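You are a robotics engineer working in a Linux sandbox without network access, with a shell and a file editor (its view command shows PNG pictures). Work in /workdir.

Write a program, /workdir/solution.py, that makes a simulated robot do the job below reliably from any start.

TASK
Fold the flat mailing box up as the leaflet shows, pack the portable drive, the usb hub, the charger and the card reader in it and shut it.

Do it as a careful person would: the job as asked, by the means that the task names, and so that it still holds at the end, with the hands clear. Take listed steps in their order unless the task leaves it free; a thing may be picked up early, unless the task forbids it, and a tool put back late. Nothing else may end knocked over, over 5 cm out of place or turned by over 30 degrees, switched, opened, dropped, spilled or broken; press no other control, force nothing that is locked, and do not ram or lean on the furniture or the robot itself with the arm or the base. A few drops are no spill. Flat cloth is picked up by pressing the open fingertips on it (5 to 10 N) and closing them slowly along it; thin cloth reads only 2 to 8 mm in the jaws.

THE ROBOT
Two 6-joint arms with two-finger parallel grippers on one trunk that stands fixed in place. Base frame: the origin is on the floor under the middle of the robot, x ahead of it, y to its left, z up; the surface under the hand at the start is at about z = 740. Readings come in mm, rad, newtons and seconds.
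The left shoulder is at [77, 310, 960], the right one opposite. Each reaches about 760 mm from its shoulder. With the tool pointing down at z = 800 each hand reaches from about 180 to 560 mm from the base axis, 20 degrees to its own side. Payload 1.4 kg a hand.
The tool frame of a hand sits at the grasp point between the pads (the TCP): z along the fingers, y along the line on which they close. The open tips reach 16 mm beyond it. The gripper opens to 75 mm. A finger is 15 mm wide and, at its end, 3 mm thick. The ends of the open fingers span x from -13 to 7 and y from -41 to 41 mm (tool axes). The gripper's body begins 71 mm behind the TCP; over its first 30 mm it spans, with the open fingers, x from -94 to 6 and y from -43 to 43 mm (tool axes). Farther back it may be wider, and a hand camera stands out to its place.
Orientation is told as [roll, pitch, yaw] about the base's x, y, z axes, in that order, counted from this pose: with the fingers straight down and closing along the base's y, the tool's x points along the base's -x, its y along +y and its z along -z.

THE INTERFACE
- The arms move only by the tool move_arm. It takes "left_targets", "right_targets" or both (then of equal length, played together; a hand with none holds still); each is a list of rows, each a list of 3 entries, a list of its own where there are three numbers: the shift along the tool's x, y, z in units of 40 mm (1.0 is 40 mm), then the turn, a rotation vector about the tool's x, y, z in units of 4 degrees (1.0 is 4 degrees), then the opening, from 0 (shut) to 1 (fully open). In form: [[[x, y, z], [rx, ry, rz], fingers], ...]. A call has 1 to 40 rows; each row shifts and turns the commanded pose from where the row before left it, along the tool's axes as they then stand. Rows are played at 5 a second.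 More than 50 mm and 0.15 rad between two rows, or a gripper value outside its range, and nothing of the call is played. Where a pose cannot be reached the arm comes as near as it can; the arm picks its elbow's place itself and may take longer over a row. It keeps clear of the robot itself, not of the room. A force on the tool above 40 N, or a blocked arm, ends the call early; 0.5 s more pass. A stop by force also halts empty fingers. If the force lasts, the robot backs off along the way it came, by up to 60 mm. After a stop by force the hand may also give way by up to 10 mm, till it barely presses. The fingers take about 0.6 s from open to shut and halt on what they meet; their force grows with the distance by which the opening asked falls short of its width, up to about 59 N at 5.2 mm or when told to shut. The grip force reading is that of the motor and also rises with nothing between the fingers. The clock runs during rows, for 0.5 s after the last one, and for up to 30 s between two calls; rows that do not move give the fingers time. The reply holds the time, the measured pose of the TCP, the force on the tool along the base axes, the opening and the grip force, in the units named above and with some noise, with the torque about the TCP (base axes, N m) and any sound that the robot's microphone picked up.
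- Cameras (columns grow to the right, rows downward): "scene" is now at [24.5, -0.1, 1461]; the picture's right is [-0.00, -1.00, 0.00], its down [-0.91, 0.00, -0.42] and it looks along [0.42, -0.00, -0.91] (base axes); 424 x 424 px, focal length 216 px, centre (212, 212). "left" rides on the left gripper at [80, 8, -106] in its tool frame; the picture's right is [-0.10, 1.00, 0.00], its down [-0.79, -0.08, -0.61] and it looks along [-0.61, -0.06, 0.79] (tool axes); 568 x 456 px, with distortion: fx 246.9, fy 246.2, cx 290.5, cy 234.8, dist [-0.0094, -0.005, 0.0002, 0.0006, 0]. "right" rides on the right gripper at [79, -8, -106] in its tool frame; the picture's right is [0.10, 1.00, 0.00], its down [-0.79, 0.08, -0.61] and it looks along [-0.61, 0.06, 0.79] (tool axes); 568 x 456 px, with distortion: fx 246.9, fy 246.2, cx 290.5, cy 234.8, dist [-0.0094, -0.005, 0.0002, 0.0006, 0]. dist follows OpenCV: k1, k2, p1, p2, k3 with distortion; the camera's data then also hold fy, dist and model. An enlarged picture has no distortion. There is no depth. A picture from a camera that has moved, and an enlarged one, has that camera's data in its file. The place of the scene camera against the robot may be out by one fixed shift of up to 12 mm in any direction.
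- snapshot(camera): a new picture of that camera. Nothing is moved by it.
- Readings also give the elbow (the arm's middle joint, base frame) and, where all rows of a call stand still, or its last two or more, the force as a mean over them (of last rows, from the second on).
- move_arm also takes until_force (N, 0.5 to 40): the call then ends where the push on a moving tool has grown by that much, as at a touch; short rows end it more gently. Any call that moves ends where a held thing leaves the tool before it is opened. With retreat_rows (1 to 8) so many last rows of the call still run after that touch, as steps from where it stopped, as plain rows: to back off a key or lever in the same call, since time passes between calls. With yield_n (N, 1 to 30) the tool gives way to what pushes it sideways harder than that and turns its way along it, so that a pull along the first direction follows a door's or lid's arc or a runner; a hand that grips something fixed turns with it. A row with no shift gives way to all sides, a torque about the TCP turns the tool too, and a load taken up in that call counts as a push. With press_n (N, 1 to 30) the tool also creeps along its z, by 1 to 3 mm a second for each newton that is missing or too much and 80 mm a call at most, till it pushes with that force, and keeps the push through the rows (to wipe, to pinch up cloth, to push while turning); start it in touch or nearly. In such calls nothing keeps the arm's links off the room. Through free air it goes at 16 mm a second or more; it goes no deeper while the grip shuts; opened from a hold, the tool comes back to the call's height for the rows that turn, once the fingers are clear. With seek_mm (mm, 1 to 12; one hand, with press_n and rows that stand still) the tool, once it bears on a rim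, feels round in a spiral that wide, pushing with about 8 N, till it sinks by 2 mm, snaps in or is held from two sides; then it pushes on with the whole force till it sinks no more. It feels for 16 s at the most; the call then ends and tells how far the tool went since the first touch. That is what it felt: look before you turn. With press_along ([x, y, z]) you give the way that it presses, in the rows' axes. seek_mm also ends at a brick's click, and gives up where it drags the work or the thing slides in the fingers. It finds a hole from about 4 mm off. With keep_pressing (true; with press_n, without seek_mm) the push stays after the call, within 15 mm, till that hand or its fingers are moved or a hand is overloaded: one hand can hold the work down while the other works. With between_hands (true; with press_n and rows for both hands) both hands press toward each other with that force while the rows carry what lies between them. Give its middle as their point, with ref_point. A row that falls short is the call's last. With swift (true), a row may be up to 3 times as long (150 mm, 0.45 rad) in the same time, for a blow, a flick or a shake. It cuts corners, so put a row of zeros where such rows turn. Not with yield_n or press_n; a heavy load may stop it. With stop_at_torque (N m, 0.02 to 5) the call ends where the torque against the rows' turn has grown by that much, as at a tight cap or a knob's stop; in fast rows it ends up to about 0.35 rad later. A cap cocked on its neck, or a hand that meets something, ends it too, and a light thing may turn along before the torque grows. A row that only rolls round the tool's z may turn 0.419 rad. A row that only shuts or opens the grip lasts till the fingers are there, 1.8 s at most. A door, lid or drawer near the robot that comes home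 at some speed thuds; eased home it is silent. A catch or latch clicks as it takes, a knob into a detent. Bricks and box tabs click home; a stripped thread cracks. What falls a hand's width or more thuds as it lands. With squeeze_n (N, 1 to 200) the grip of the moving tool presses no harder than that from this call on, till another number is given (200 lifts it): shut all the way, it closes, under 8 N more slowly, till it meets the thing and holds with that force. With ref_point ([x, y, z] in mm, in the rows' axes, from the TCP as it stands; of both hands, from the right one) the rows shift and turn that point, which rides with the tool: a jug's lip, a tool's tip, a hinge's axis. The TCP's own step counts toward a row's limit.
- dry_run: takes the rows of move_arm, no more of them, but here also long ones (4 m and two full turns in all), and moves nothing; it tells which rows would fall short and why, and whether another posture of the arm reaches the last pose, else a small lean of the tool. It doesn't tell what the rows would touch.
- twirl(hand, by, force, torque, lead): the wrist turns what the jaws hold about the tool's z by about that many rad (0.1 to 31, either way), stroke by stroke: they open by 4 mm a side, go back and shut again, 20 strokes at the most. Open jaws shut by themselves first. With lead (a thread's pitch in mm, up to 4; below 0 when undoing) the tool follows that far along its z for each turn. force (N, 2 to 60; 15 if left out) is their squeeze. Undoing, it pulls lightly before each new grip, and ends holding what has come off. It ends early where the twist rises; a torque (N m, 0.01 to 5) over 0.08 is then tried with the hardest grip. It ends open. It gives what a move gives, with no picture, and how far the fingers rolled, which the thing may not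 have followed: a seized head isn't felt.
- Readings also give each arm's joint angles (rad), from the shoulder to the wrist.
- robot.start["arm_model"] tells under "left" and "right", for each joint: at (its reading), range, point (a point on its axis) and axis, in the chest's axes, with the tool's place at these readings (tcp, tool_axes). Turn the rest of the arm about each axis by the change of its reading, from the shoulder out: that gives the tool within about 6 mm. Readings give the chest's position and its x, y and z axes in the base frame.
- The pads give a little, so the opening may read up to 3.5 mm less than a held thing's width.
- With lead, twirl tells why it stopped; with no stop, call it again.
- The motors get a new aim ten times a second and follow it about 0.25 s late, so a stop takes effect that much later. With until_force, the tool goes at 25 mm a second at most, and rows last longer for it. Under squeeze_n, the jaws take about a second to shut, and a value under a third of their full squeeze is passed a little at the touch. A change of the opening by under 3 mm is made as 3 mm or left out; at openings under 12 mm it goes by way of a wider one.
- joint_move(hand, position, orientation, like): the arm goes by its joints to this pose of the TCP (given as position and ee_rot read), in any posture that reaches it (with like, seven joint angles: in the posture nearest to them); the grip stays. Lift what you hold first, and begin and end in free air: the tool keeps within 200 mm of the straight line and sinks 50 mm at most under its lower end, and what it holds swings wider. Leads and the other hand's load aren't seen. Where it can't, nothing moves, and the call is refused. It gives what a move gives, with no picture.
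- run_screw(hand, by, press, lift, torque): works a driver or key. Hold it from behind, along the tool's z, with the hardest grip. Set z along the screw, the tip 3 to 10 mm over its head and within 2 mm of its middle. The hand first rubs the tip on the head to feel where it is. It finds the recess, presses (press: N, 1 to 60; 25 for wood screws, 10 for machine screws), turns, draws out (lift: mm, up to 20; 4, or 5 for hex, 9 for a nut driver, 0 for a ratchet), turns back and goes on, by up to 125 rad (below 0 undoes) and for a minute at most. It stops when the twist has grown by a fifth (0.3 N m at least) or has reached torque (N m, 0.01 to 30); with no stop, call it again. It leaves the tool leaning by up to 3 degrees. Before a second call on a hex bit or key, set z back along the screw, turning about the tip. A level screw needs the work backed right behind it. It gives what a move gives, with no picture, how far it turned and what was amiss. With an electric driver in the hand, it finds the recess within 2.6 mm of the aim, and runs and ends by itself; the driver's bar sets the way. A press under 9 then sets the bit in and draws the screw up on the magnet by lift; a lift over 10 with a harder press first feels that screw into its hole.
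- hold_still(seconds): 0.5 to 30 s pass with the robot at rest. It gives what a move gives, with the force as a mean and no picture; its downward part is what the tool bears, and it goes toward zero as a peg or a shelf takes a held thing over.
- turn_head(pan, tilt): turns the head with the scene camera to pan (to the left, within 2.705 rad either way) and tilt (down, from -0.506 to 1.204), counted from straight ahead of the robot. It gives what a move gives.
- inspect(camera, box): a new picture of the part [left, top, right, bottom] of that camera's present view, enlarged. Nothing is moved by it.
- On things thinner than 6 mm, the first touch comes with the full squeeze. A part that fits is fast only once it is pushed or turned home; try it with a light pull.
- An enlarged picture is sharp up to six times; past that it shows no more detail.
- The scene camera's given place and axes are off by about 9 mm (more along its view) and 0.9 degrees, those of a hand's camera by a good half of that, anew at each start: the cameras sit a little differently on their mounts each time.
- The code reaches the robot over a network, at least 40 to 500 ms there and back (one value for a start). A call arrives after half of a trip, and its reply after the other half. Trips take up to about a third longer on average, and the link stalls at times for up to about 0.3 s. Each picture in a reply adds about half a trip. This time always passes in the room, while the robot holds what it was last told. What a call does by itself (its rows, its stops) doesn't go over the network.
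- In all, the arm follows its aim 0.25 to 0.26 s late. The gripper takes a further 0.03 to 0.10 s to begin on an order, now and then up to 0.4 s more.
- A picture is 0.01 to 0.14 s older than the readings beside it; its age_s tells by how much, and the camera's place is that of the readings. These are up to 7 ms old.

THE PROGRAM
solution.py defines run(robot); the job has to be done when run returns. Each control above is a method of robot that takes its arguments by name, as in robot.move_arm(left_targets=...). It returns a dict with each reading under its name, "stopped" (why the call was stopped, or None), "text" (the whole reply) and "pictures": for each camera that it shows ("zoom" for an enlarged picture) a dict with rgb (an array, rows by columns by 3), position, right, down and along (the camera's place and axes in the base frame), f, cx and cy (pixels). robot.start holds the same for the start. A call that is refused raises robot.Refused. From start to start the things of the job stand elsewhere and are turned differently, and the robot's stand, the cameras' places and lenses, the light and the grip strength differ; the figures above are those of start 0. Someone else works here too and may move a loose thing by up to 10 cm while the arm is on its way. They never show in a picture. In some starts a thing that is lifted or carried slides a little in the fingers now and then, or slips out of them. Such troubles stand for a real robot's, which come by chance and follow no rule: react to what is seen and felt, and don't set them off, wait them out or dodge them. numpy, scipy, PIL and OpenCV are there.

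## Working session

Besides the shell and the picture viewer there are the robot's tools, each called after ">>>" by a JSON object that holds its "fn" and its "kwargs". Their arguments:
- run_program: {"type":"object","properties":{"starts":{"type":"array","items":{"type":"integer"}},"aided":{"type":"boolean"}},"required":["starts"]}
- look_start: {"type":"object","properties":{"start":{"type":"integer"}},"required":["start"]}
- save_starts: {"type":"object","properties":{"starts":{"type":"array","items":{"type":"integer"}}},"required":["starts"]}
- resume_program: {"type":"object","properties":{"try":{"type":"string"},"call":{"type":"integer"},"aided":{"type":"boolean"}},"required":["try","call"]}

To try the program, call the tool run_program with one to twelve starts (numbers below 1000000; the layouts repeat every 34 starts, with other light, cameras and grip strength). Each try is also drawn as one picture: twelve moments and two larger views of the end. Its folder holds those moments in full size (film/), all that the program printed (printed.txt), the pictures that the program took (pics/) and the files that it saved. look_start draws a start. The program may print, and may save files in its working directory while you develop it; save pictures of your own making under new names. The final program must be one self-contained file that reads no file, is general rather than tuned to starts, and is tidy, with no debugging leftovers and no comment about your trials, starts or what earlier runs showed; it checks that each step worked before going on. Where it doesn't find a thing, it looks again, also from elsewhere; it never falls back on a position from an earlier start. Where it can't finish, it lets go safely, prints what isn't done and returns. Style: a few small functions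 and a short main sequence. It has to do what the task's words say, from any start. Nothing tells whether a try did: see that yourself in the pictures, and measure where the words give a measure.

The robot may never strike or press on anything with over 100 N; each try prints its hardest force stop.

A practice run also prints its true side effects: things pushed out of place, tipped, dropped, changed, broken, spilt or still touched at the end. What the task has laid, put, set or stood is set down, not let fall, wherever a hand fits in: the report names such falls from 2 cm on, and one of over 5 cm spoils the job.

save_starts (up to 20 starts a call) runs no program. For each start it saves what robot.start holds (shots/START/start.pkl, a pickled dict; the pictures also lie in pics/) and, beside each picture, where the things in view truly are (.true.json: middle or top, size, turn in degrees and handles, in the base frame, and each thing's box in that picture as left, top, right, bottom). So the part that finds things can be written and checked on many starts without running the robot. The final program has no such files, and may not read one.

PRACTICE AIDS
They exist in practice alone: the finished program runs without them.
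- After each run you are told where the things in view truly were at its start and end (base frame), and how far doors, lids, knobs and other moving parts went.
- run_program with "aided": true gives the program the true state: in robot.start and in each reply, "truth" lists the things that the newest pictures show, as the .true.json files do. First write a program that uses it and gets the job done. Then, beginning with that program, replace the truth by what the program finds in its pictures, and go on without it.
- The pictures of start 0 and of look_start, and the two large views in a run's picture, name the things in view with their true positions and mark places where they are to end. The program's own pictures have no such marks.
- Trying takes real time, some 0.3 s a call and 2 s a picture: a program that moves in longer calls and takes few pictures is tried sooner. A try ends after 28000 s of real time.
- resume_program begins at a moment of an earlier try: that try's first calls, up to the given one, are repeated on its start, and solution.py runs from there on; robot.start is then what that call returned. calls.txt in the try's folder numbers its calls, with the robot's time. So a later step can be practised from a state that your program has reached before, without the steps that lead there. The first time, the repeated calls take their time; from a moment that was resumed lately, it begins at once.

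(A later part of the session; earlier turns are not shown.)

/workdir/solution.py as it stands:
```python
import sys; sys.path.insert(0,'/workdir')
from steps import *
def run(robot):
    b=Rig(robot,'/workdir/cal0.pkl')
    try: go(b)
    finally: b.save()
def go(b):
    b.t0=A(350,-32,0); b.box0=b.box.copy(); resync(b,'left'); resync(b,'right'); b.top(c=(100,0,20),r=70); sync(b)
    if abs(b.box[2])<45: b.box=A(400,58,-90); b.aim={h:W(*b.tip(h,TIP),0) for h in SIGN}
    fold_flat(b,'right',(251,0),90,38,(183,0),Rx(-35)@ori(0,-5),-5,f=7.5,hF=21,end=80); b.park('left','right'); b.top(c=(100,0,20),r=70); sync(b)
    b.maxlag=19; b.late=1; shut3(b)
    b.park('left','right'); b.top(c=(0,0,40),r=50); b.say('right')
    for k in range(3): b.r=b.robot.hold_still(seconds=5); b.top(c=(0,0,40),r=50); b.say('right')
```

```bash
cd /workdir; cat src/b_arm.py
```

```text
# ------------------------------------------------------------------------------------ the arms

LOW = vec(-2.5, -1.536, 0.45, -1.536, -1.536, -2.059)
HIGH = vec(2.5, 2.059, 3.054, 1.536, 1.536, 2.059)
STIFFNESS = vec(80, 80, 80, 10, 10, 10) * 1000
FRICTION = np.radians([0.25, 0.7, 0.5, 0.35, 0.35, 0.3])
LINKS = (((20, 0, 0), V, 0), ((0, 0, 264), V, -90), ((245, 0, 60), V, -90),
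         ((0, 0, -74), U, 0), ((0, 0, 0), UP, 0))
WRIST = vec(-44, 0, -166.3)
SHOULDER_PLATE = (180, 850)
# Likely size of an arm's errors: joint zeros, base shift and turn, camera shift and turn, sag.
ERROR_SIZE = np.r_[2, 2, 2, 6, 6, 6, 30, 30, 30, 1, 1, 1, 5, 5, 6, 0.8, 0.8, 0.8,
                   0.01, 0.15, 0.3, 1, 1, 1]


def hand_balls(opening):
    """Balls (x, y, z, radius in tool axes) that outline the fingers, their body and the camera."""
    finger = [(x, opening / 2 + 1.5 + 0.1 * back, 15 - back, 2.5 + 0.1 * back)
              for back in range(0, 81, 10) for x in np.linspace(4, -5 - back, 2 + back // 15)]
    body = [(x, y, -80, 9) for x in np.linspace(-86, -2, 6) for y in (7, 22, 37)]
    half = np.array(finger + body)
    return np.r_[half, half * [1, -1, 1, 1], [(82, 0, -108, 25), (45, 0, -130, 12)]]


class Arm:
    """Kinematics of one arm, the errors of its readings, and what it was last told."""

    def __init__(self, side, start):
        self.side, self.name = side, HANDS[side]
        self.base = vec(*start['chest position']) + vec(60, 300 * side, 0)
        self.errors = np.zeros(len(ERROR_SIZE))
        self.mount = View(start['pictures'][self.name]).pose_in(*self.read(start))
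        self.take_up(start, start[self.name + '_opening'])

    def read(self, reply):
        axes = Rotation.from_euler('xyz', reply[self.name + '_ee_rot']).as_matrix() @ DOWN
        return vec(*reply[self.name + '_position']), axes

    def take_up(self, reply, opening):
        """Go on from the measured pose."""
        self.told = (*self.read(reply), min(opening, 75))
        self.rest_at(self.joints(*self.read(reply)))

    def rest_at(self, joints):
        p, axes = self.true_pose(joints)
        self.aim = Aim(p + axes @ TIP, axes, self.told[2])
        self.last, self.drag = joints, np.zeros(6)

    def chain(self, joints):
        """Tool place, tool axes, joint points and joint axes."""
        p, turned = self.base, rot(UP, np.degrees(joints[0]))
        points, axes = [p], [UP]
        for (offset, axis, zero), angle in zip(LINKS, np.degrees(joints[1:])):
            p = p + turned @ offset
            points.append(p)
            axes.append(turned @ axis)
            turned = turned @ rot(axis, angle + zero)
        return p + turned @ WRIST, turned @ DOWN, np.array(points), np.array(axes)

    def joints(self, p, axes):
        """Joint angles for a tool pose; beyond reach the elbow comes out past its end."""
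        wrist = p - axes @ DOWN @ WRIST - self.base
        swing = np.arctan2(wrist[1], wrist[0])
        hand = rot(UP, -np.degrees(swing)) @ axes @ DOWN
        pitch = np.arctan2(hand[0, 2], hand[2, 2])
        x, z = np.hypot(*wrist[:2]) - 20 + 74 * np.sin(pitch), wrist[2] + 74 * np.cos(pitch)
        upper, fore = 264, np.hypot(245, 60)
        bend = np.arccos(np.clip((x * x + z * z - upper ** 2 - fore ** 2) / (2 * upper * fore), -1, 1))
        lift = np.arctan2(x, z) - np.arctan2(fore * np.sin(bend), upper + fore * np.cos(bend))
        elbow = bend + np.arctan2(60, 245)
        return vec(swing, lift, elbow, pitch - lift - elbow + np.pi,
                   np.arcsin(np.clip(-hand[1, 2], -1, 1)), np.arctan2(hand[1, 0], hand[1, 1]))

    def load(self, joints):
        """Gravity's torque on each joint (N m), less its usual value."""
        p, hand, points, axes = self.chain(joints)
        middles = [*(points[1:4] + points[2:5]) / 2, points[4] + 10 * hand[:, 2],
                   p + hand @ vec(-30, 0, -95)]
        levers = np.array(middles)[:, None] - points
        torques = (axes[:, 0] * levers[..., 1] - axes[:, 1] * levers[..., 0]) * np.tri(5, 6, 1)
        return -9.81e-3 * vec(1.4, 1.0, 0.45, 0.4, 0.75) @ torques - vec(0, 10, 5, 0, 0, 0)

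    def true_pose(self, joints, errors=None, load=None):
        """Where the tool really is when the motors read these angles."""
        errors = self.errors if errors is None else errors
        load = self.load(joints) if load is None else load
        p, axes = self.chain(joints + np.radians(errors[:6] + errors[18:] * load))[:2]
        middle, skew = vec(400, 0, TABLE), rot(errors[9:12])
        return middle + skew @ (p - middle) + errors[6:9], skew @ axes

    def true_mount(self, errors=None):
        errors = self.errors if errors is None else errors
        return self.mount[0] + errors[12:15], rot(errors[15:18]) @ self.mount[1]

    def true_camera(self, joints, errors=None, load=None):
        (p, axes), (at, looks) = self.true_pose(joints, errors, load), self.true_mount(errors)
        return p + axes @ at, axes @ looks

    def solve(self, aim):
        """Motor angles that put the hand at an aim, and how far beyond them its force lies."""
        middle, skew = vec(400, 0, TABLE), rot(self.errors[9:12])
        p = middle + skew.T @ (aim.p - aim.R @ aim.at - middle - self.errors[6:9])
        true = self.joints(p, skew.T @ aim.R)
        joints = true - np.radians(self.errors[:6] + self.errors[18:] * self.load(true))
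        p, hand, points, axes = self.chain(joints)
        give = np.cross(axes, p + hand @ aim.at - points) @ aim.F / STIFFNESS
        room = min(np.min([joints - LOW, HIGH - joints, joints + give - LOW, HIGH - joints - give]),
                   true[2] - LOW[2])
        return joints, give, room

    def can(self, aim, spare=0.06):
        """Whether the joints reach an aim with the hand clear of the robot's shoulder plate."""
        joints, _, room = self.solve(aim)
        if room < spare:
            return False
        (p, axes), balls = self.chain(joints)[:2], hand_balls(aim.g)
        x, _, z = (p + balls[:, :3] @ axes.T).T
        return not np.any((x - balls[:, 3] < SHOULDER_PLATE[0]) & (z - balls[:, 3] < SHOULDER_PLATE[1]))

    def commands(self, way):
        """Poses to tell for a row of aims, making up for the joints' softness and friction."""
        solved = [self.solve(aim) for aim in way]
        if min(room for _, _, room in solved) < 0.02:
            raise Trouble(f'the {self.name} hand cannot reach')
        poses = []
        for aim, (joints, give, _) in zip(way, solved):
            self.drag = np.clip(self.drag + 4 * (joints - self.last), -FRICTION, FRICTION)
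            self.last, self.aim = joints, aim
            poses.append((*self.chain(joints + give + self.drag)[:2], aim.g))
        return poses

    def swing(self, joints, opening):
        """Poses to tell for going straight by the joints."""
        start = self.joints(*self.told[:2])
        travel = norm(self.chain(joints)[0] - self.told[0])
        count = int(max(np.abs(joints - start).max() / 0.08, travel / 38)) + 1
        return [(*self.chain(start + (joints - start) * (k + 1) / count)[:2], opening)
                for k in range(count)]

    def rows(self, poses):
        """Rows of move_arm through poses, each with the pose that it ends in."""
        rows, (p, axes, _) = [], self.told
        for goal, goal_axes, opening in poses:
            for aim in interpolate(Aim(p, axes), [Aim(goal, goal_axes)], step=48, turn=8.4):
                row = [(axes.T @ (aim.p - p) / 40).tolist(), (turn_between(axes, aim.R) / 4).tolist(),
                       float(np.clip(opening / 75, 0, 1))]
                p, axes = aim.p, aim.R
                rows.append((row, (p, axes, opening)))
        return rows
```

```bash
cd /workdir; cat src/c_see.py; cat tv.py
```

```text
# ------------------------------------------------------------------------------------ pictures

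CARD_HUE = 0.105


class View:
    """A picture, its camera, and its colours as log(red/green), log(blue/green), log(light)."""

    def __init__(self, picture):
        self.picture = picture
        left, _, right = np.linalg.svd(vec(picture['right'], picture['down'], picture['along']).T)
        self.camera = vec(*picture['position']), left @ right
        rgb = cv2.GaussianBlur(picture['rgb'].astype(np.float32), (0, 0), 0.8) + 1
        self.light = rgb.mean(2)
        self.colour = np.log(np.dstack([rgb[..., 0] / rgb[..., 1], rgb[..., 2] / rgb[..., 1], self.light]))

    def pose_in(self, p, axes):
        return axes.T @ (self.camera[0] - p), axes.T @ self.camera[1]

    def project(self, points, camera=None):
        at, axes = camera or self.camera
        local, picture = (points - at) @ axes, self.picture
        x, y = (local[..., k] / np.maximum(local[..., 2], 1) for k in (0, 1))
        if 'dist' in picture:
            k1, k2, p1, p2, k3 = picture['dist']
            r2 = np.minimum(x * x + y * y, 4)
            bulge = 1 + k1 * r2 + k2 * r2 ** 2 + k3 * r2 ** 3
            x, y = (x * bulge + 2 * p1 * x * y + p2 * (r2 + 2 * x * x),
                    y * bulge + p1 * (r2 + 2 * y * y) + 2 * p2 * x * y)
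        return np.stack([picture['cx'] + picture['f'] * x - 0.5,
                         picture['cy'] + picture.get('fy', picture['f']) * y - 0.5], -1)

    def tones(self):
        """The colours, counted from the table's."""
        grid = np.stack(np.meshgrid(np.arange(270, 640, 6), np.arange(-280, 280, 6), [TABLE]), -1)
        pixels = self.project(grid.reshape(-1, 3))
        colours = np.stack([sample(self.colour[..., k], pixels) for k in range(3)], -1)
        colours = colours[colours[:, 1] < np.nanpercentile(colours[:, 1], 40) + 0.13]
        near = abs(colours[:, 0] - np.percentile(colours[:, 0], 20)) < 0.03
        return self.colour - np.median(colours[near], 0).astype(np.float32)

    def cover(self, solids, shape, scale=1):
        """Mask of the pixels that convex solids (given by their corners) cover."""
        mask = np.zeros(shape, np.uint8)
        pixels = np.int32(np.round(((self.project(np.concatenate(solids)) + 0.5) * scale - 0.5) * 16))
        for corners in np.split(pixels, np.cumsum([len(solid) for solid in solids])[:-1]):
            cv2.fillConvexPoly(mask, cv2.convexHull(corners), 1, cv2.LINE_8, 4)
        return mask


def sample(image, pixels, outside=np.nan):
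    return map_coordinates(image, [pixels[..., 1], pixels[..., 0]], order=1, cval=outside)


def masked_sum(image, mask):
    return cv2.mean(image, mask)[0] * cv2.countNonZero(mask)


def match(likeness, mask, ring=7):
    """How well a mask fits a map of likeness (1 for, -1 against), near its rim: 1 at best."""
    disc = np.ones((2 * ring + 1,) * 2, np.uint8)
    inner, outer = mask - cv2.erode(mask, disc), cv2.dilate(mask, disc) - mask
    return (cv2.mean(likeness, inner)[0] - cv2.mean(likeness, outer)[0]) / 2


def card_map(view):
    """1 where a picture shows card, -1 where it shows table, 0 where it shows something else."""
    hue, blue, light = np.moveaxis(view.tones(), -1, 0)
    plain = (light > -1.1) & (hue < 0.36) & (hue > -0.2) & ((blue < 0.1) | (light > -0.4))
    return np.float32(np.clip((hue / CARD_HUE - 0.5) * 3, -1, 1) * plain)


def dark_lines(view):
    """0 to 1: how much a pixel looks like the dark cut edge of corrugated card."""
    light = view.colour[..., 2]
    ridge = cv2.morphologyEx(light, cv2.MORPH_BLACKHAT, np.ones((7, 7), np.uint8))
    return np.clip(cv2.GaussianBlur(ridge, (0, 0), 1.0) / 0.3, 0, 1)


# ------------------------------------------------------------------------------------ the box

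def mirrored(half):
    return half + [(u, -v) for u, v in reversed(half)]


def make_panels():
    """Name: (parent, a point of the crease, the way it points when flat, outline)."""
    panels = {
        'base': (None, (0, 0), U, mirrored([(71.6, 101.6), (-71.6, 101.6)])),
        'front': ('base', (-71.6, 0), -U, mirrored([(-71.6, 102), (-116.6, 102)])),
        'top': ('front', (-116.6, 0), -U, mirrored([(-116.6, 98.5), (-123.3, 98.5)])),
        'inner': ('top', (-123.3, 0), -U, mirrored([(-123.3, 98.5), (-165.5, 96)])),
        'back': ('base', (71.6, 0), U, mirrored([(71.6, 101.5), (117, 101.5)])),
        'lid': ('back', (117, 0), U, mirrored([(117, 98), (251, 98)])),
        'tuck': ('lid', (251, 0), U, mirrored([(251, 92), (289, 82)]))}
    sided = {
        'side': ('base', (0, 101.6), V, [(-68.2, 101.6), (-68.2, 146.7), (68.2, 146.7), (68.2, 101.6)]),
        'front ear': ('side', (-68.2, 0), -U,
                      [(-68.2, 103.5), (-127.5, 103.5), (-127.5, 134), (-108, 145), (-68.2, 145)]),
        'back ear': ('side', (68.2, 0), U, [(68.2, 104), (122, 105), (122, 135), (104, 145), (68.2, 145)]),
        'wing': ('lid', (0, 97), V, [(123, 97), (124, 102), (129.5, 109.5), (139, 118), (152, 127),
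                                     (165, 134.5), (231, 134.5), (245, 97)])}
    for side, (name, (parent, point, out, outline)) in itertools.product(HANDS, sided.items()):
        panels[name, side] = ((parent, side) if parent == 'side' else parent, (point[0], side * point[1]),
                              out * [1, side, 1], [(u, side * v) for u, v in outline])
    return {name: (parent, vec(*point, CARD / 2), np.cross(out, UP),
                   np.array([(u, v, CARD / 2) for u, v in outline]))
            for name, (parent, point, out, outline) in panels.items()}


PANELS = make_panels()
# The flat blank's outline on its left, and the corners of its cut edges that face the scene camera.
BLANK = [(289, 0), (289, 82), (251, 91.5), (251, 98), (245, 98), (231, 134.5), (165, 134.5), (152, 127),
         (139, 118), (129.5, 109.5), (124, 102), (123, 98), (122, 105), (122, 135), (104, 145), (69, 145),
         (69, 146.7), (-69, 146.7), (-69, 145), (-108, 145), (-127.5, 134), (-127.5, 103.5), (-118, 102.5),
         (-118, 98.5), (-165, 96), (-165, 0)]
CUT_EDGES = {'side': (1, 2), 'front ear': (2, 3, 4), 'back ear': (2, 3, 4), 'wing': (2, 3, 4, 5, 6, 7)}


def blank_outline(place):
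    """Points along the flat blank's upper edge, and the outward normals there."""
    points, normals = [], []
    for start, end in zip(np.array(BLANK[:-1]), np.array(BLANK[1:])):
        length = norm(end - start)
        if length >= 9:
            along = (end - start) / length
            for s, side in itertools.product(np.linspace(2.5, length - 2.5, int(length / 4)), HANDS):
                u, v = start + along * s
                points.append((u, side * v, CARD))
                normals.append((along[1], -side * along[0], 0))
    return placed(place, points), np.array(normals) @ frame(place)[1].T


def along_line(corners, spacing):
    return np.concatenate([np.linspace(a, b, int(norm(b - a) / spacing) + 2)[:-1]
                           for a, b in zip(corners[:-1], corners[1:])])


class Box:
    """Where the box stands and how far each of its creases is folded."""

    def __init__(self, place, folds=None):
        self.place = vec(*place)
        self.folds = dict.fromkeys(PANELS, 0.0) | (folds or {})

    def poses(self):
        """For each panel, the turn and shift that take it from the flat blank to the base frame."""
        poses = {None: frame(self.place)[::-1]}
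        for name, (parent, point, axis, _) in PANELS.items():
            turned, shift = poses[parent]
            folded = turned @ rot(axis, self.folds[name])
            poses[name] = folded, shift + (turned - folded) @ point
        return poses

    def solids(self, poses=None):
        poses, half = poses or self.poses(), UP * CARD / 2
        return [np.r_[outline + half, outline - half] @ poses[name][0].T + poses[name][1]
                for name, (_, _, _, outline) in PANELS.items()]

    def points(self):
        """Points all over the panels."""
        sheets = [along_line(np.r_[solid, solid[:1]][:len(solid) // 2 + 1] * k + (1 - k) * solid.mean(0), 7)
                  for solid in self.solids() for k in np.linspace(0.1, 1, 7)]
        return np.concatenate(sheets)

    def cut_edges(self, view, poses):
        """Pixels along the cut edges that face the camera."""
        pixels = [np.zeros((0, 2))]
        for name, edge in EDGE_POINTS.items():
            turned, shift = poses[name]
            points = edge @ turned.T + shift
            sight = view.camera[0] - points[0]
            if abs(turned[:, 1] @ sight) > 0.6 * norm(sight):
                pixels.append(view.project(points))
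        return np.concatenate(pixels)

    def fit(self, view, unknown=(), moved=False):
        """Fit the place, and the folds named unknown, to a picture; tell how well it fits."""
        cards, lines = cv2.resize(card_map(view), None, fx=2, fy=2), dark_lines(view)
        names = list(unknown)

        def score(numbers):
            box = Box(numbers[:3], self.folds | dict(zip(names, numbers[3:])))
            poses = box.poses()
            outline = masked_sum(cards, view.cover(box.solids(poses), cards.shape, 2))
            return outline + 25 * sample(lines, box.cut_edges(view, poses), 0).sum()

        numbers = np.r_[self.place, [self.folds[name] for name in names]]
        numbers[:3] = climb(lambda place: score(np.r_[place, numbers[3:]]), numbers[:3],
                            vec(8, 8, 3) * (4 if moved else 1), 4 if moved else 2)[0]
        for k in range(3, len(numbers)):
            tries = [np.r_[numbers[:k], angle, numbers[k + 1:]] for angle in np.arange(0, 121, 4)]
            numbers = max([numbers] + tries, key=score)
        numbers = climb(score, numbers, [2, 2, 0.8] + [4] * len(names), 3)[0]
        self.place = numbers[:3]
        self.folds.update(zip(names, numbers[3:]))
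        return match(cards, view.cover(self.solids(), cards.shape, 2), 12)


EDGE_POINTS = {(name, side): along_line(PANELS[name, side][3][list(corners)], 3)
               for name, corners in CUT_EDGES.items() for side in HANDS}


import pickle,time,sys,glob,json
from sol import *
np.set_printoptions(precision=1,suppress=True,linewidth=200)
N={'front wall':'front','wall top':'top','inner wall':'inner','back wall':'back','lid':'lid','lid flap':'tuck'}
for s,n in HANDS.items(): N.update({f'{n} side':('side',s),f'{n} front ear':('front ear',s),f'{n} back ear':('back ear',s),f'{n} lid wing':('wing',s)})
D=pickle.load(open('cal0.pkl','rb')); print(D['box'],D.keys())
st=pickle.load(open('shots/0/start.pkl','rb')); print([k for k in st])
print({json.load(open(f'shots/{s}/pics/000_scene.true.json'))['things'][0]['foot_top_z'][0] for s in range(20)},{tuple(np.round(pickle.load(open(f'shots/{s}/start.pkl','rb'))['chest position'])) for s in range(20)})
import lib,cal
a=Arm(LEFT,st); a.errors=D['left'].x; j=a.joints(*a.read(st)); print(abs(j-lib.ik('left',*lib.readpose(st,'left'))[0]).max(),a.true_pose(j)[0]-D['left'].true(j)[0],a.load(j)-cal.grav('left',j)+cal.G0)
t=time.time()
for k in range(100): a.can(Aim((400,100,760),tool(10,-10)))
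print((time.time()-t)*10,'ms')
```

```bash
cd /workdir; cat cal.py; cat vis.py
```

```text
from vis import *
TABLE=740.; THICK=2.6
SIGN={'left':1,'right':-1}; OTHER={'left':'right','right':'left'}
def grav(h,a):
    p,R,pts,axes=fk(h,a,True)
    ms=[(1.4,(pts[1]+pts[2])/2,1),(1.0,(pts[2]+pts[3])/2,2),(0.45,(pts[3]+pts[4])/2,3),(0.4,pts[4]+R[:,2]*10,4),(0.75,p+R@A(-30,0,-95),5)]
    t=np.zeros(6)
    for m,c,j in ms:
        t[:j+1]+=(axes[:j+1]*np.cross(c-pts[:j+1],[0,0,-9.81*m])).sum(1)/1000
    return t
G0=A(0,10,5,0,0,0)
SIG=np.r_[[2,2,2,6,6,6],[30,30,30],[1,1,1],[5,5,6],[.8,.8,.8],[0.01,.15,.3,1,1,1]]
class Model:
    def __init__(s,h): s.h=h; s.x=np.zeros(24); s.mount0=None
    def true(s,a,x=None,g=None):
        x=s.x if x is None else x; g=grav(s.h,a) if g is None else g
        p,R=fk(s.h,a+np.radians(x[:6]+x[18:]*(g-G0)))
        W=rotv(np.radians(x[9:12])); c=A(400,0,750)
        return c+W@(p-c)+x[6:9],W@R
    def command(s,p,R):
        x=s.x; W=rotv(np.radians(x[9:12])); c=A(400,0,750)
        at,m=ik(s.h,c+W.T@(p-c-x[6:9]),W.T@R)
        a=at-np.radians(x[:6]+x[18:]*(grav(s.h,at)-G0))
        return a,(min((a-LO).min(),(HI-a).min(),a[2]-0.45) if m>-0.2 else m)
    def mount(s,x=None):
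        x=s.x if x is None else x
        return s.mount0[0]+x[12:15],rotv(np.radians(x[15:18]))@s.mount0[1]
    def camera(s,a,x=None,g=None):
        p,R=s.true(a,x,g); c,Q=s.mount(x); return p+R@c,R@Q
    def fit(s,views,tips):
        def f(x):
            r=[x/SIG]
            for v in views:
                r.append(((proj(v['pic'],*s.camera(v['a'],x,v['g']),v['X'])-v['q'])*v['n']).sum(1)*np.sqrt(10/len(v['X']))/0.7)
            if tips:
                r.append((proj(views[0]['pic'],*s.mount(x),A([6,-38.6,16],[6,38.6,16]))-np.median(tips,0)).ravel()/0.15)
            return np.concatenate(r)
        s.x=least_squares(f,s.x,x_scale=SIG,max_nfev=12).x
        return f(s.x)
def outline(box):
    P,N,_=blank_edges(); Rb=Rz(box[2]); return P@Rb.T+A(box[0],box[1],TABLE+THICK),N@Rb.T
def find_blank(pic):
    ch,lum=chroma(pic); cell=4
    x,y=np.meshgrid(np.arange(0,950,cell),np.arange(-550,550,cell),indexing='ij')
    q=proj(pic,*campose(pic),np.stack([x,y,0*x+TABLE],-1))
    C=look(ch,q); near=(x>250)&(x<700)&(abs(y)<330)
    table=np.nanpercentile(C[near],30)
    C=np.nan_to_num(np.clip((C-table)/0.1,0,1),nan=0).astype(np.float32)
    poly=np.r_[HALF,A(*HALF)[::-1]*[1,-1]]; best=(-1e9,)
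    for yaw in range(-60,61,2):
        m=np.zeros((171,171),np.uint8); cv2.fillPoly(m,[np.int32(np.round((poly@Rz(yaw)[:2,:2].T)[:,::-1]/cell+85))],1)
        ring=cv2.dilate(m,np.ones((11,11)))-m; inner=m-cv2.erode(m,np.ones((11,11)))
        S=cv2.filter2D(C,-1,np.float32(0.5*m/m.sum()+0.5*inner/inner.sum()-ring/ring.sum()),borderType=cv2.BORDER_CONSTANT)
        i=np.unravel_index(S.argmax(),S.shape); best=max(best,(S[i],x[i],y[i],yaw))
    return best[0],A(*best[1:])
def coarse(pic,c,R,X,N):
    """turn the camera so that the outline lies on the card's edges"""
    ch,lum=chroma(pic); ch=cv2.GaussianBlur(ch,(0,0),2); ch=np.where(cv2.erode(lum,np.ones((5,5)))>50,ch,np.nan); best=(-1,R)
    for roll in range(-9,10,3):
      for a in np.arange(-13,13.1,1.3):
        Qs=[R@rotv(np.radians([a,b,roll])) for b in np.arange(-13,13.1,1.3)]
        d=np.array([look(ch,proj(pic,c,Q,(X-9*N)[::3]))-look(ch,proj(pic,c,Q,(X+9*N)[::3])) for Q in Qs])
        sc=np.nansum(np.where(d<0.2,np.clip(d,-0.05,0.1),0),1)
        if sc.max()>best[0]: best=(sc.max(),Qs[sc.argmax()])
    return best[1]
def jway(b,h,a1,g=None,rate=0.075):
    a0,_=ik(h,*b.cmd[h][:2]); g=b.cmd[h][2] if g is None else g
    n=int(np.abs(a1-a0).max()/rate)+1
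    while True:
        w=[(*fk(h,a0+(a1-a0)*k/n),g) for k in range(0,n+1)]
        if all(np.linalg.norm(u[0]-v[0])<45 and np.linalg.norm(logr(u[1].T@v[1]))<0.14 for u,v in zip(w,w[1:])): return w[1:]
        n+=1
def park_joints(h): return ik(h,A(250,SIGN[h]*390,985),Rz(SIGN[h]*20)@R0)[0]
def view(b,M,h,box,first):
    pic=b.snap(h,tag='cal'); a=ik(h,*b.pose(h))[0]
    if M.mount0 is None: M.mount0=mount_of(pic,*b.pose(h))
    X,N=outline(box); c,R=M.camera(a)
    if first: R=coarse(pic,c,R,X,N)
    cam,ok,res,tgt,n=pnp(pic,c,R,X,N,(20,12,6,3))
    idx=np.nonzero(ok)[0][abs(res)<1.2]
    tips=[find_tip(pic,M.mount0,y) for y in (-39,39)]
    return dict(pic=pic,a=a,g=grav(h,a),X=X[idx],q=tgt[idx],n=n[idx],cam=cam,good=len(idx)>90 and len(idx)>0.8*ok.sum(),tips=None if tips[0] is None or tips[1] is None else np.array(tips))
def locate(b):
    b.play({h:jway(b,h,park_joints(h),1) for h in SIGN})
    b.robot.turn_head(pan=0,tilt=1.0)
    pic=b.snap('scene',tag='start'); sc,box=find_blank(pic)
    X,N=outline(box); q=proj(pic,*campose(pic),X); lo,hi=q.min(0),q.max(0); r=(hi-lo).max()/2+10; m=(lo+hi)/2
    z=b.snap('scene',tag='blank',box=[int(m[0]-r),int(m[1]-r),int(m[0]+r),int(m[1]+r)])
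    c0,Q0=campose(z)
    (c,Q),ok,res,tgt,n=pnp(z,c0,Q0,X,N,(10,6,3))
    f=lambda x:((proj(z,c0,Q0,outline(x)[0][ok])-tgt[ok])*n[ok]).sum(1)
    box=least_squares(f,box,loss='cauchy').x
    (c,Q),ok,res,tgt,n=pnp(z,c0,Q0,*outline(box),(6,3))
    print('blank',round(sc,2),box,ok.sum(),np.median(abs(res)).round(2),c-c0,np.degrees(logr(Q@Q0.T)))
    return box,(c-c0,Q@Q0.T)
from lib import *
from scipy.optimize import least_squares
from scipy.ndimage import map_coordinates
HALF=[(289,0),(289,82),(251,91.5),(251,98),(245,98),(231,134.5),(165,134.5),(152,127),(139,118),(129.5,109.5),(124,102),(123,98),(122,105),(122,135),(104,145),(69,145),(69,146.7),(-69,146.7),(-69,145),(-108,145),(-127.5,134),(-127.5,103.5),(-118,102.5),(-118,98.5),(-165,96),(-165,0)]
def samples(poly,step=4,minlen=9,skip=()):
    P=[];N=[];I=[]
    for i,(a,b) in enumerate(zip(poly[:-1],poly[1:])):
        a=A(*a);b=A(*b);L=np.linalg.norm(b-a)
        if L<minlen or i in skip: continue
        t=(b-a)/L
        for s in np.linspace(2.5,L-2.5,max(2,int(L/step))):
            P.append(a+t*s);N.append([t[1],-t[0]]);I.append(i)
    return np.array(P),np.array(N),np.array(I)
def blank_edges():
    P,N,I=samples(HALF)
    m=A(1,-1)
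    P=np.r_[P,P*m];N=np.r_[N,N*m];I=np.r_[I,I]
    for sg in (1,-1):
        pass
    return np.c_[P,np.zeros(len(P))],np.c_[N,np.zeros(len(P))],I
def campose(pic):
    R=np.array([pic['right'],pic['down'],pic['along']],float).T
    U,_,Vt=np.linalg.svd(R); return np.array(pic['position'],float),U@Vt
def proj(pic,c,R,X):
    d=(X-c)@R; z=np.maximum(d[...,2],1); x=d[...,0]/z; y=d[...,1]/z
    if 'dist' in pic:
        k1,k2,p1,p2,k3=pic['dist']; r2=np.minimum(x*x+y*y,4); s=1+k1*r2+k2*r2*r2+k3*r2**3
        x,y=x*s+2*p1*x*y+p2*(r2+2*x*x), y*s+p1*(r2+2*y*y)+2*p2*x*y
    return np.stack([pic['cx']+pic['f']*x-0.5,pic['cy']+pic.get('fy',pic['f'])*y-0.5],-1)
def chroma(pic):
    if 'ch' not in pic:
        im=cv2.GaussianBlur(pic['rgb'].astype(np.float32),(0,0),0.8)+1
        pic['ch']=np.log(im[...,0]/im[...,1]); pic['lum']=im.mean(2)
    return pic['ch'],pic['lum']
def look(img,q): return map_coordinates(img,[q[...,1],q[...,0]],order=1,mode='constant',cval=np.nan)
def find_edges(pic,q,n,rng,w=3):
    ch,lum=chroma(pic)
    t=np.arange(-rng-w-1,rng+w+1.01,0.5)
    tang=n[:,::-1]*[1,-1]
    pts=q[:,None]+n[:,None]*t[:,None]
    C=np.mean([look(ch,pts+tang[:,None]*k) for k in(-1.5,0,1.5)],0); L=look(lum,pts)
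    k=int(2*w); ker=np.r_[-np.ones(k),0,np.ones(k)]/k
    from scipy.ndimage import convolve1d,minimum_filter1d,maximum_filter1d
    G=convolve1d(np.nan_to_num(C),ker,axis=1)
    L=np.nan_to_num(L)
    ok=minimum_filter1d(L,2*k+3,axis=1)>0.6*maximum_filter1d(L,2*k+3,axis=1)
    ok&=minimum_filter1d(L,2*k+3,axis=1)>45
    G=np.where(ok&(np.abs(t)<=rng)&(G<0.2),G,0)
    j=np.argmax(G*(1-0.3*(t/rng)**2),1); r=np.arange(len(q)); g=G[r,j]
    j=np.clip(j,1,len(t)-2); a,b,c=G[r,j-1],G[r,j],G[r,j+1]
    sub=np.clip(0.5*(a-c)/np.minimum(a-2*b+c,-1e-9),-1,1)*((a>0)&(c>0))
    return t[j]+sub*0.5,g
def pnp(pic,c,R,X,N,sched=(30,20,10,5,3)):
    c0,Ra=c.copy(),R.copy(); x=np.zeros(6)
    cam=lambda x:(c0+x[:3],rotv(x[3:]/200)@Ra)
    for rng in sched:
        q=proj(pic,*cam(x),X); t=proj(pic,*cam(x),X+np.cross([0,0,1],N))-q
        n=t[:,::-1]*[1,-1]; n/=np.linalg.norm(n,axis=1)[:,None]+1e-9
        n*=np.sign(((proj(pic,*cam(x),X+N)-q)*n).sum(1))[:,None]
        d,g=find_edges(pic,q,n,rng); ok=g>0.055
        tgt=q+n*d[:,None]
        f=lambda x:np.r_[((proj(pic,*cam(x),X[ok])-tgt[ok])*n[ok]).sum(1),x/30]
        s=least_squares(f,x,loss='cauchy',f_scale=max(0.7,rng/5)); x=s.x
    res=f(x)[:-6]
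    return cam(x),ok,res,tgt,n

def mount_of(pic,p,R):
    c,Rc=campose(pic); return R.T@(c-p),R.T@Rc
def find_tip(pic,mount,y):
    """pixel of the end of the finger whose middle is at tool y"""
    guess=proj(pic,*mount,A(6,y,16)); root=proj(pic,*mount,A(6,y+np.sign(y)*2.2,-8))
    d=(guess-root)/np.linalg.norm(guess-root); e=A(-d[1],d[0])
    s,t=np.meshgrid(np.arange(-45,28,0.25),np.arange(-30,30,0.25),indexing='ij')
    img=look(cv2.GaussianBlur(pic['rgb'][...,0].astype(np.float32),(0,0),0.5),guess+s[...,None]*d+t[...,None]*e)
    dark,light=np.percentile(img[:40],15),np.median(img[-100:])
    if light<1.7*dark: return None
    n,lab=cv2.connectedComponents((img<(dark+light)/2).astype(np.uint8))
    k=np.bincount(lab[0],minlength=n)[1:]
    if not len(k) or k.max()==0: return None
    m=lab==k.argmax()+1
    w=m.sum(1); top=np.nonzero(w>=8)[0].max()
    if top>len(w)-8 or top<40 or w[top-20]>50 or w[top-39]>70: return None
    rows=slice(top-14,top-4)
    return guess+d*s[top,0]+e*t[rows][m[rows]].mean()
```

```bash
cd /workdir; cat ex.py; cat runs/007_start0/solution.py
```

```text
import copy
from cal import *
BAND=np.radians([0.25,0.7,0.5,0.35,0.35,0.3])
TIP=A(0,0,16)
KJ=A(80,80,80,10,10,10)*1000
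Z3=np.zeros(3)
class W:
    """aim of a hand: fingertip place p, axes R, opening g, force F on the work, point of the tool that p means"""
    def __init__(s,p,R,g,F=Z3,at=TIP): s.p=A(*p); s.R=R; s.g=g; s.F=A(*F); s.at=A(*at)
    def but(s,**k):
        d=dict(s.__dict__); d.update(k)
        if 'at' in k and 'p' not in k: d['p']=s.p+d['R']@(A(*k['at'])-s.at)
        return W(**d)
def between(a,b,step,turn,dF=2.5):
    a=a.but(at=b.at); w=logr(a.R.T@b.R)
    n=max(1,int(np.ceil(max(np.linalg.norm(b.p-a.p)/step,np.degrees(np.linalg.norm(w))/turn,np.linalg.norm(b.F-a.F)/dF)-1e-6)))
    return [W(a.p+(b.p-a.p)*k/n,a.R@rotv(w*k/n),b.g,a.F+(b.F-a.F)*k/n,b.at) for k in range(1,n+1)]
class Rig(Bot):
    def __init__(s,robot,cal):
        super().__init__(robot); D=pickle.load(open(cal,'rb'))
        s.box=D['box'].copy(); s.M={h:D[h] for h in SIGN}; s.fric={h:np.zeros(6) for h in SIGN}
        s.aim={h:W(*s.tip(h,TIP),s.cmd[h][2]) for h in SIGN}; s.last={h:ik(h,*s.pose(h))[0] for h in SIGN}
        s.T={}; s.mlog=[]; s.states={}
    def frame(s): return A(s.box[0],s.box[1],TABLE),Rz(s.box[2])
    def tip(s,h,at=None):
        at=s.aim[h].at if at is None else at
        p,R=s.M[h].true(ik(h,*s.pose(h))[0]); o,B=s.frame()
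        return B.T@(p+R@at-o),B.T@R
    def solve(s,h,w):
        o,B=s.frame(); a,m=s.M[h].command(o+B@(w.p-w.R@w.at),B@w.R)
        p,R,pts,ax=fk(h,a,True); d=np.cross(ax,p+R@w.at-pts)@(B@w.F)/KJ
        if min(m,(a+d-LO).min(),(HI-a-d).min())<0.02: raise RuntimeError(f'{h} cannot reach {w.p} {np.degrees(a)} {np.degrees(d)}')
        return a,d
    def path(s,h,*pts,step=30,turn=6,dF=2.5):
        w=[s.aim[h]]
        for q in pts:
            q=q if isinstance(q,W) else w[-1].but(**q) if isinstance(q,dict) else w[-1].but(p=q)
            w+=between(w[-1],q,step,turn,dF)
        return w[1:]
    def run(s,ways,comp=1,**kw):
        out={}
        for h,way in ways.items():
            o=[]
            for w in way:
                a,d=s.solve(h,w)
                s.fric[h]=np.clip(s.fric[h]+4*(a-s.last[h]),-BAND,BAND); s.last[h]=a
                o.append((*fk(h,a+d+comp*s.fric[h]),w.g))
            out[h]=o; s.aim[h]=way[-1]
        r=s.play(out,**kw)
        for h in ways: s.mlog.append((h,ik(h,*s.cmd[h][:2])[0],ik(h,*s.pose(h))[0],r[h+'_wrist_force'],r[h+'_wrist_torque']))
        if r['stopped']:
            for h in ways: s.aim[h]=s.aim[h].but(p=s.tip(h)[0],R=s.tip(h)[1],F=Z3); s.last[h]=ik(h,*s.pose(h))[0]; s.fric[h]=np.zeros(6)
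        s.keep(); return r
    def move(s,h,*pts,step=30,turn=6,dF=2.5,**kw): return s.run({h:s.path(h,*pts,step=step,turn=turn,dF=dF)},**kw)
    def jmove(s,**tg):
        ways={}
        for h,w in tg.items():
            a,_=s.solve(h,w)
            ways[h]=jway(s,h,a,w.g); s.aim[h]=w; s.last[h]=a; s.fric[h]=np.zeros(6)
        s.play(ways); s.keep()
    def park(s,*hs):
        s.play({h:jway(s,h,park_joints(h)) for h in hs})
        for h in hs: s.aim[h]=W(*s.tip(h,TIP),s.cmd[h][2]); s.last[h]=park_joints(h); s.fric[h]=np.zeros(6)
        s.keep()
    def ang(s):
        T={t['name'].replace('flat mailing box ',''):t for t in s.r.get('truth',[])}; s.T=T
        sh=lambda n:''.join(w[0] for w in n.split()).upper()
        o=' '.join(f"{sh(n)}={t['now']:.0f}" for n,t in sorted(T.items()) if 'now' in t and abs(t['now'])>0.6 and not(getattr(s,'late',0) and 'lid' not in n and n!='back wall' and abs(t['now']-90)<3))
        t=T.get('flat mailing box')
        return o+(f" | {t['centre'][0]:.0f},{t['centre'][1]:.0f},{t['centre'][2]:.0f} y{t['yaw']+90:.0f} t{t['tilt']}" if t else '')
    def say(s,h,tag=''):
        p,R=s.tip(h); o,B=s.frame(); snd=[f'{k}:{v}' for k,v in s.r.items() if 'sound' in k or 'hear' in k]
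        print(tag,h[0],p,'lag',s.aim[h].p-p,'F',(B.T@s.r[h+'_wrist_force']).round().astype(int),s.ang(),*snd)
        if np.linalg.norm(s.aim[h].p-p)>getattr(s,'maxlag',99): s.top('lag',c=(20,0,50),r=70); raise RuntimeError('lag')
    def top(s,tag=None,c=(20,0,20),r=62):
        if not hasattr(s,'scam'): s.scam=s.snap('scene')
        o,B=s.frame(); q=proj(s.scam,*campose(s.scam),o+B@A(*c))
        return s.snap('scene',tag,[int(q[0]-r),int(q[1]-r),int(q[0]+r),int(q[1]+r)])
    def save(s): pickle.dump((s.log,s.mlog),open('log.pkl','wb')); pickle.dump(s.states,open('states.pkl','wb'))
    def keep(s): s.states[round(s.r['t'],1)]=copy.deepcopy({k:v for k,v in s.__dict__.items() if k in('box','box0','t0','fric','aim','last','cmd')})
    def load(s,run):
        S=pickle.load(open(f'/workdir/runs/{run}/states.pkl','rb')); t=max(t for t in S if t<=s.r['t']+0.1); s.__dict__.update(S[t])
def ori(yaw=0,pitch=0,roll=0): return Rz(yaw)@Ry(pitch)@Rx(roll)@R0
def sync(b):
    """practice only: follow the true box"""
    b.ang(); t=b.T.get('flat mailing box')
    if t is None: return
    now=A(t['centre'][0],t['centre'][1],(t['yaw']+270)%360-180)
    if not hasattr(b,'t0'): b.t0=now; b.box0=b.box.copy(); return
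    setbox(b,b.box0+now-b.t0)
def resume(b,**aims):
    for h,F in aims.items():
        w=b.aim[h].but(g=0,F=F); b.aim[h]=w
def setbox(b,new):
    o,B=b.frame(); b.box=A(*new); o2,B2=b.frame()
    for h in SIGN:
        w=b.aim[h]; b.aim[h]=w.but(p=B2.T@(o+B@w.p-o2),R=B2.T@B@w.R,F=B2.T@B@w.F)
def cs(t): return np.cos(np.radians(t)),np.sin(np.radians(t))
def resync(b,h,up=0):
    """make the commanded pose known again"""
    if up:
        p,R,g=b.cmd[h]; b.go(h,p+A(0,0,up))
    p,R=b.pose(h)
    b.r=b.robot.joint_move(hand=h,position=p.tolist(),orientation=Rot.from_matrix(R@R0).as_euler('xyz').tolist(),like=b.r[h+'_joint angles'])
    g=b.cmd[h][2]; g=0 if g<0.02 else g
    b.cmd[h]=[p,R,g]; b.aim[h]=W(*b.tip(h,TIP),g); b.last[h]=ik(h,p,R)[0]; b.fric[h]=np.zeros(6)
    print('resync',h,b.pose(h)[0]-p,np.degrees(logr(b.pose(h)[1]@R.T)))
def stiffness(b,h,w):
    a,_=b.solve(h,w.but(F=Z3)); p,R,pts,ax=fk(h,a,True); J=np.cross(ax,p+R@w.at-pts)@b.frame()[1]
    return np.linalg.inv(J.T@(J/KJ[:,None]))
def track(b,h,legs,step=6,gain=0.7,limit=5,bias=Z3,**kw):
    """follow legs of aims, learning from each leg's lag how much more force the work needs"""
    for leg in legs:
        b.move(h,*[w.but(F=w.F+bias) for w in leg],step=step,**kw); b.say(h,f'track {bias}')
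        bias=np.clip(bias+gain*stiffness(b,h,leg[-1])@(leg[-1].p-b.tip(h)[0]),-limit,limit)
    return bias
import sys; sys.path.insert(0,'/workdir')
from cal import *
def run(robot):
    b=Bot(robot)
    box,sc=locate(b)
    rng=np.random.default_rng(2); out={'box':box}
    for h in ('right','left'):
        M=Model(h); V=[]; sg=SIGN[h]; poses=[]
        X,N=outline(box)
        while len(poses)<22:
            k=len(poses)
            p=A(box[0],box[1],0)+Rz(box[2])@A(rng.uniform(-60,120),rng.uniform(-110,110),rng.uniform(820,880))
            R=Rz(rng.uniform(-110,110)-sg*30)@Ry(rng.uniform(-25,30))@Rx(rng.uniform(-30,30))@R0
            a,m=ik(h,p,R); c=p+R@A(80,0,-106)
            if m<0.2 or c[0]<220 or p[0]<290: continue
            d=(X-c)@R@Ry(-37); vis=(d[:,2]>0)&(abs(d[:,1]/d[:,2])<1.0)&(d[:,0]/d[:,2]>-0.25)&(d[:,0]/d[:,2]<0.85)
            if vis.sum()<(230 if k==0 else 170): continue
            poses.append(a)
        poses=poses[:1]+sorted(poses[1:],key=lambda a:a[5])
        for k in (3,10,17):
            for s in (1,-1): poses+=[('via',poses[k]+s*0.05),poses[k]]
        for k,a in enumerate(poses):
            if isinstance(a,tuple): b.play({h:jway(b,h,a[1])}); continue
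            w=jway(b,h,a); b.play({h:w+w[-1:]*2})
            v=view(b,M,h,box,len(V)<2); v['k']=k; v['acmd']=a
            if v['good']:
                V.append(v)
                if len(V)<5: M.fit(V,[v['tips'] for v in V if v['tips'] is not None])
            else: print('bad',k,len(v['X']))
        b.play({h:jway(b,h,park_joints(h))})
        out[h]=(V,M.mount0)
    pickle.dump(out,open('cal.pkl','wb'))
```

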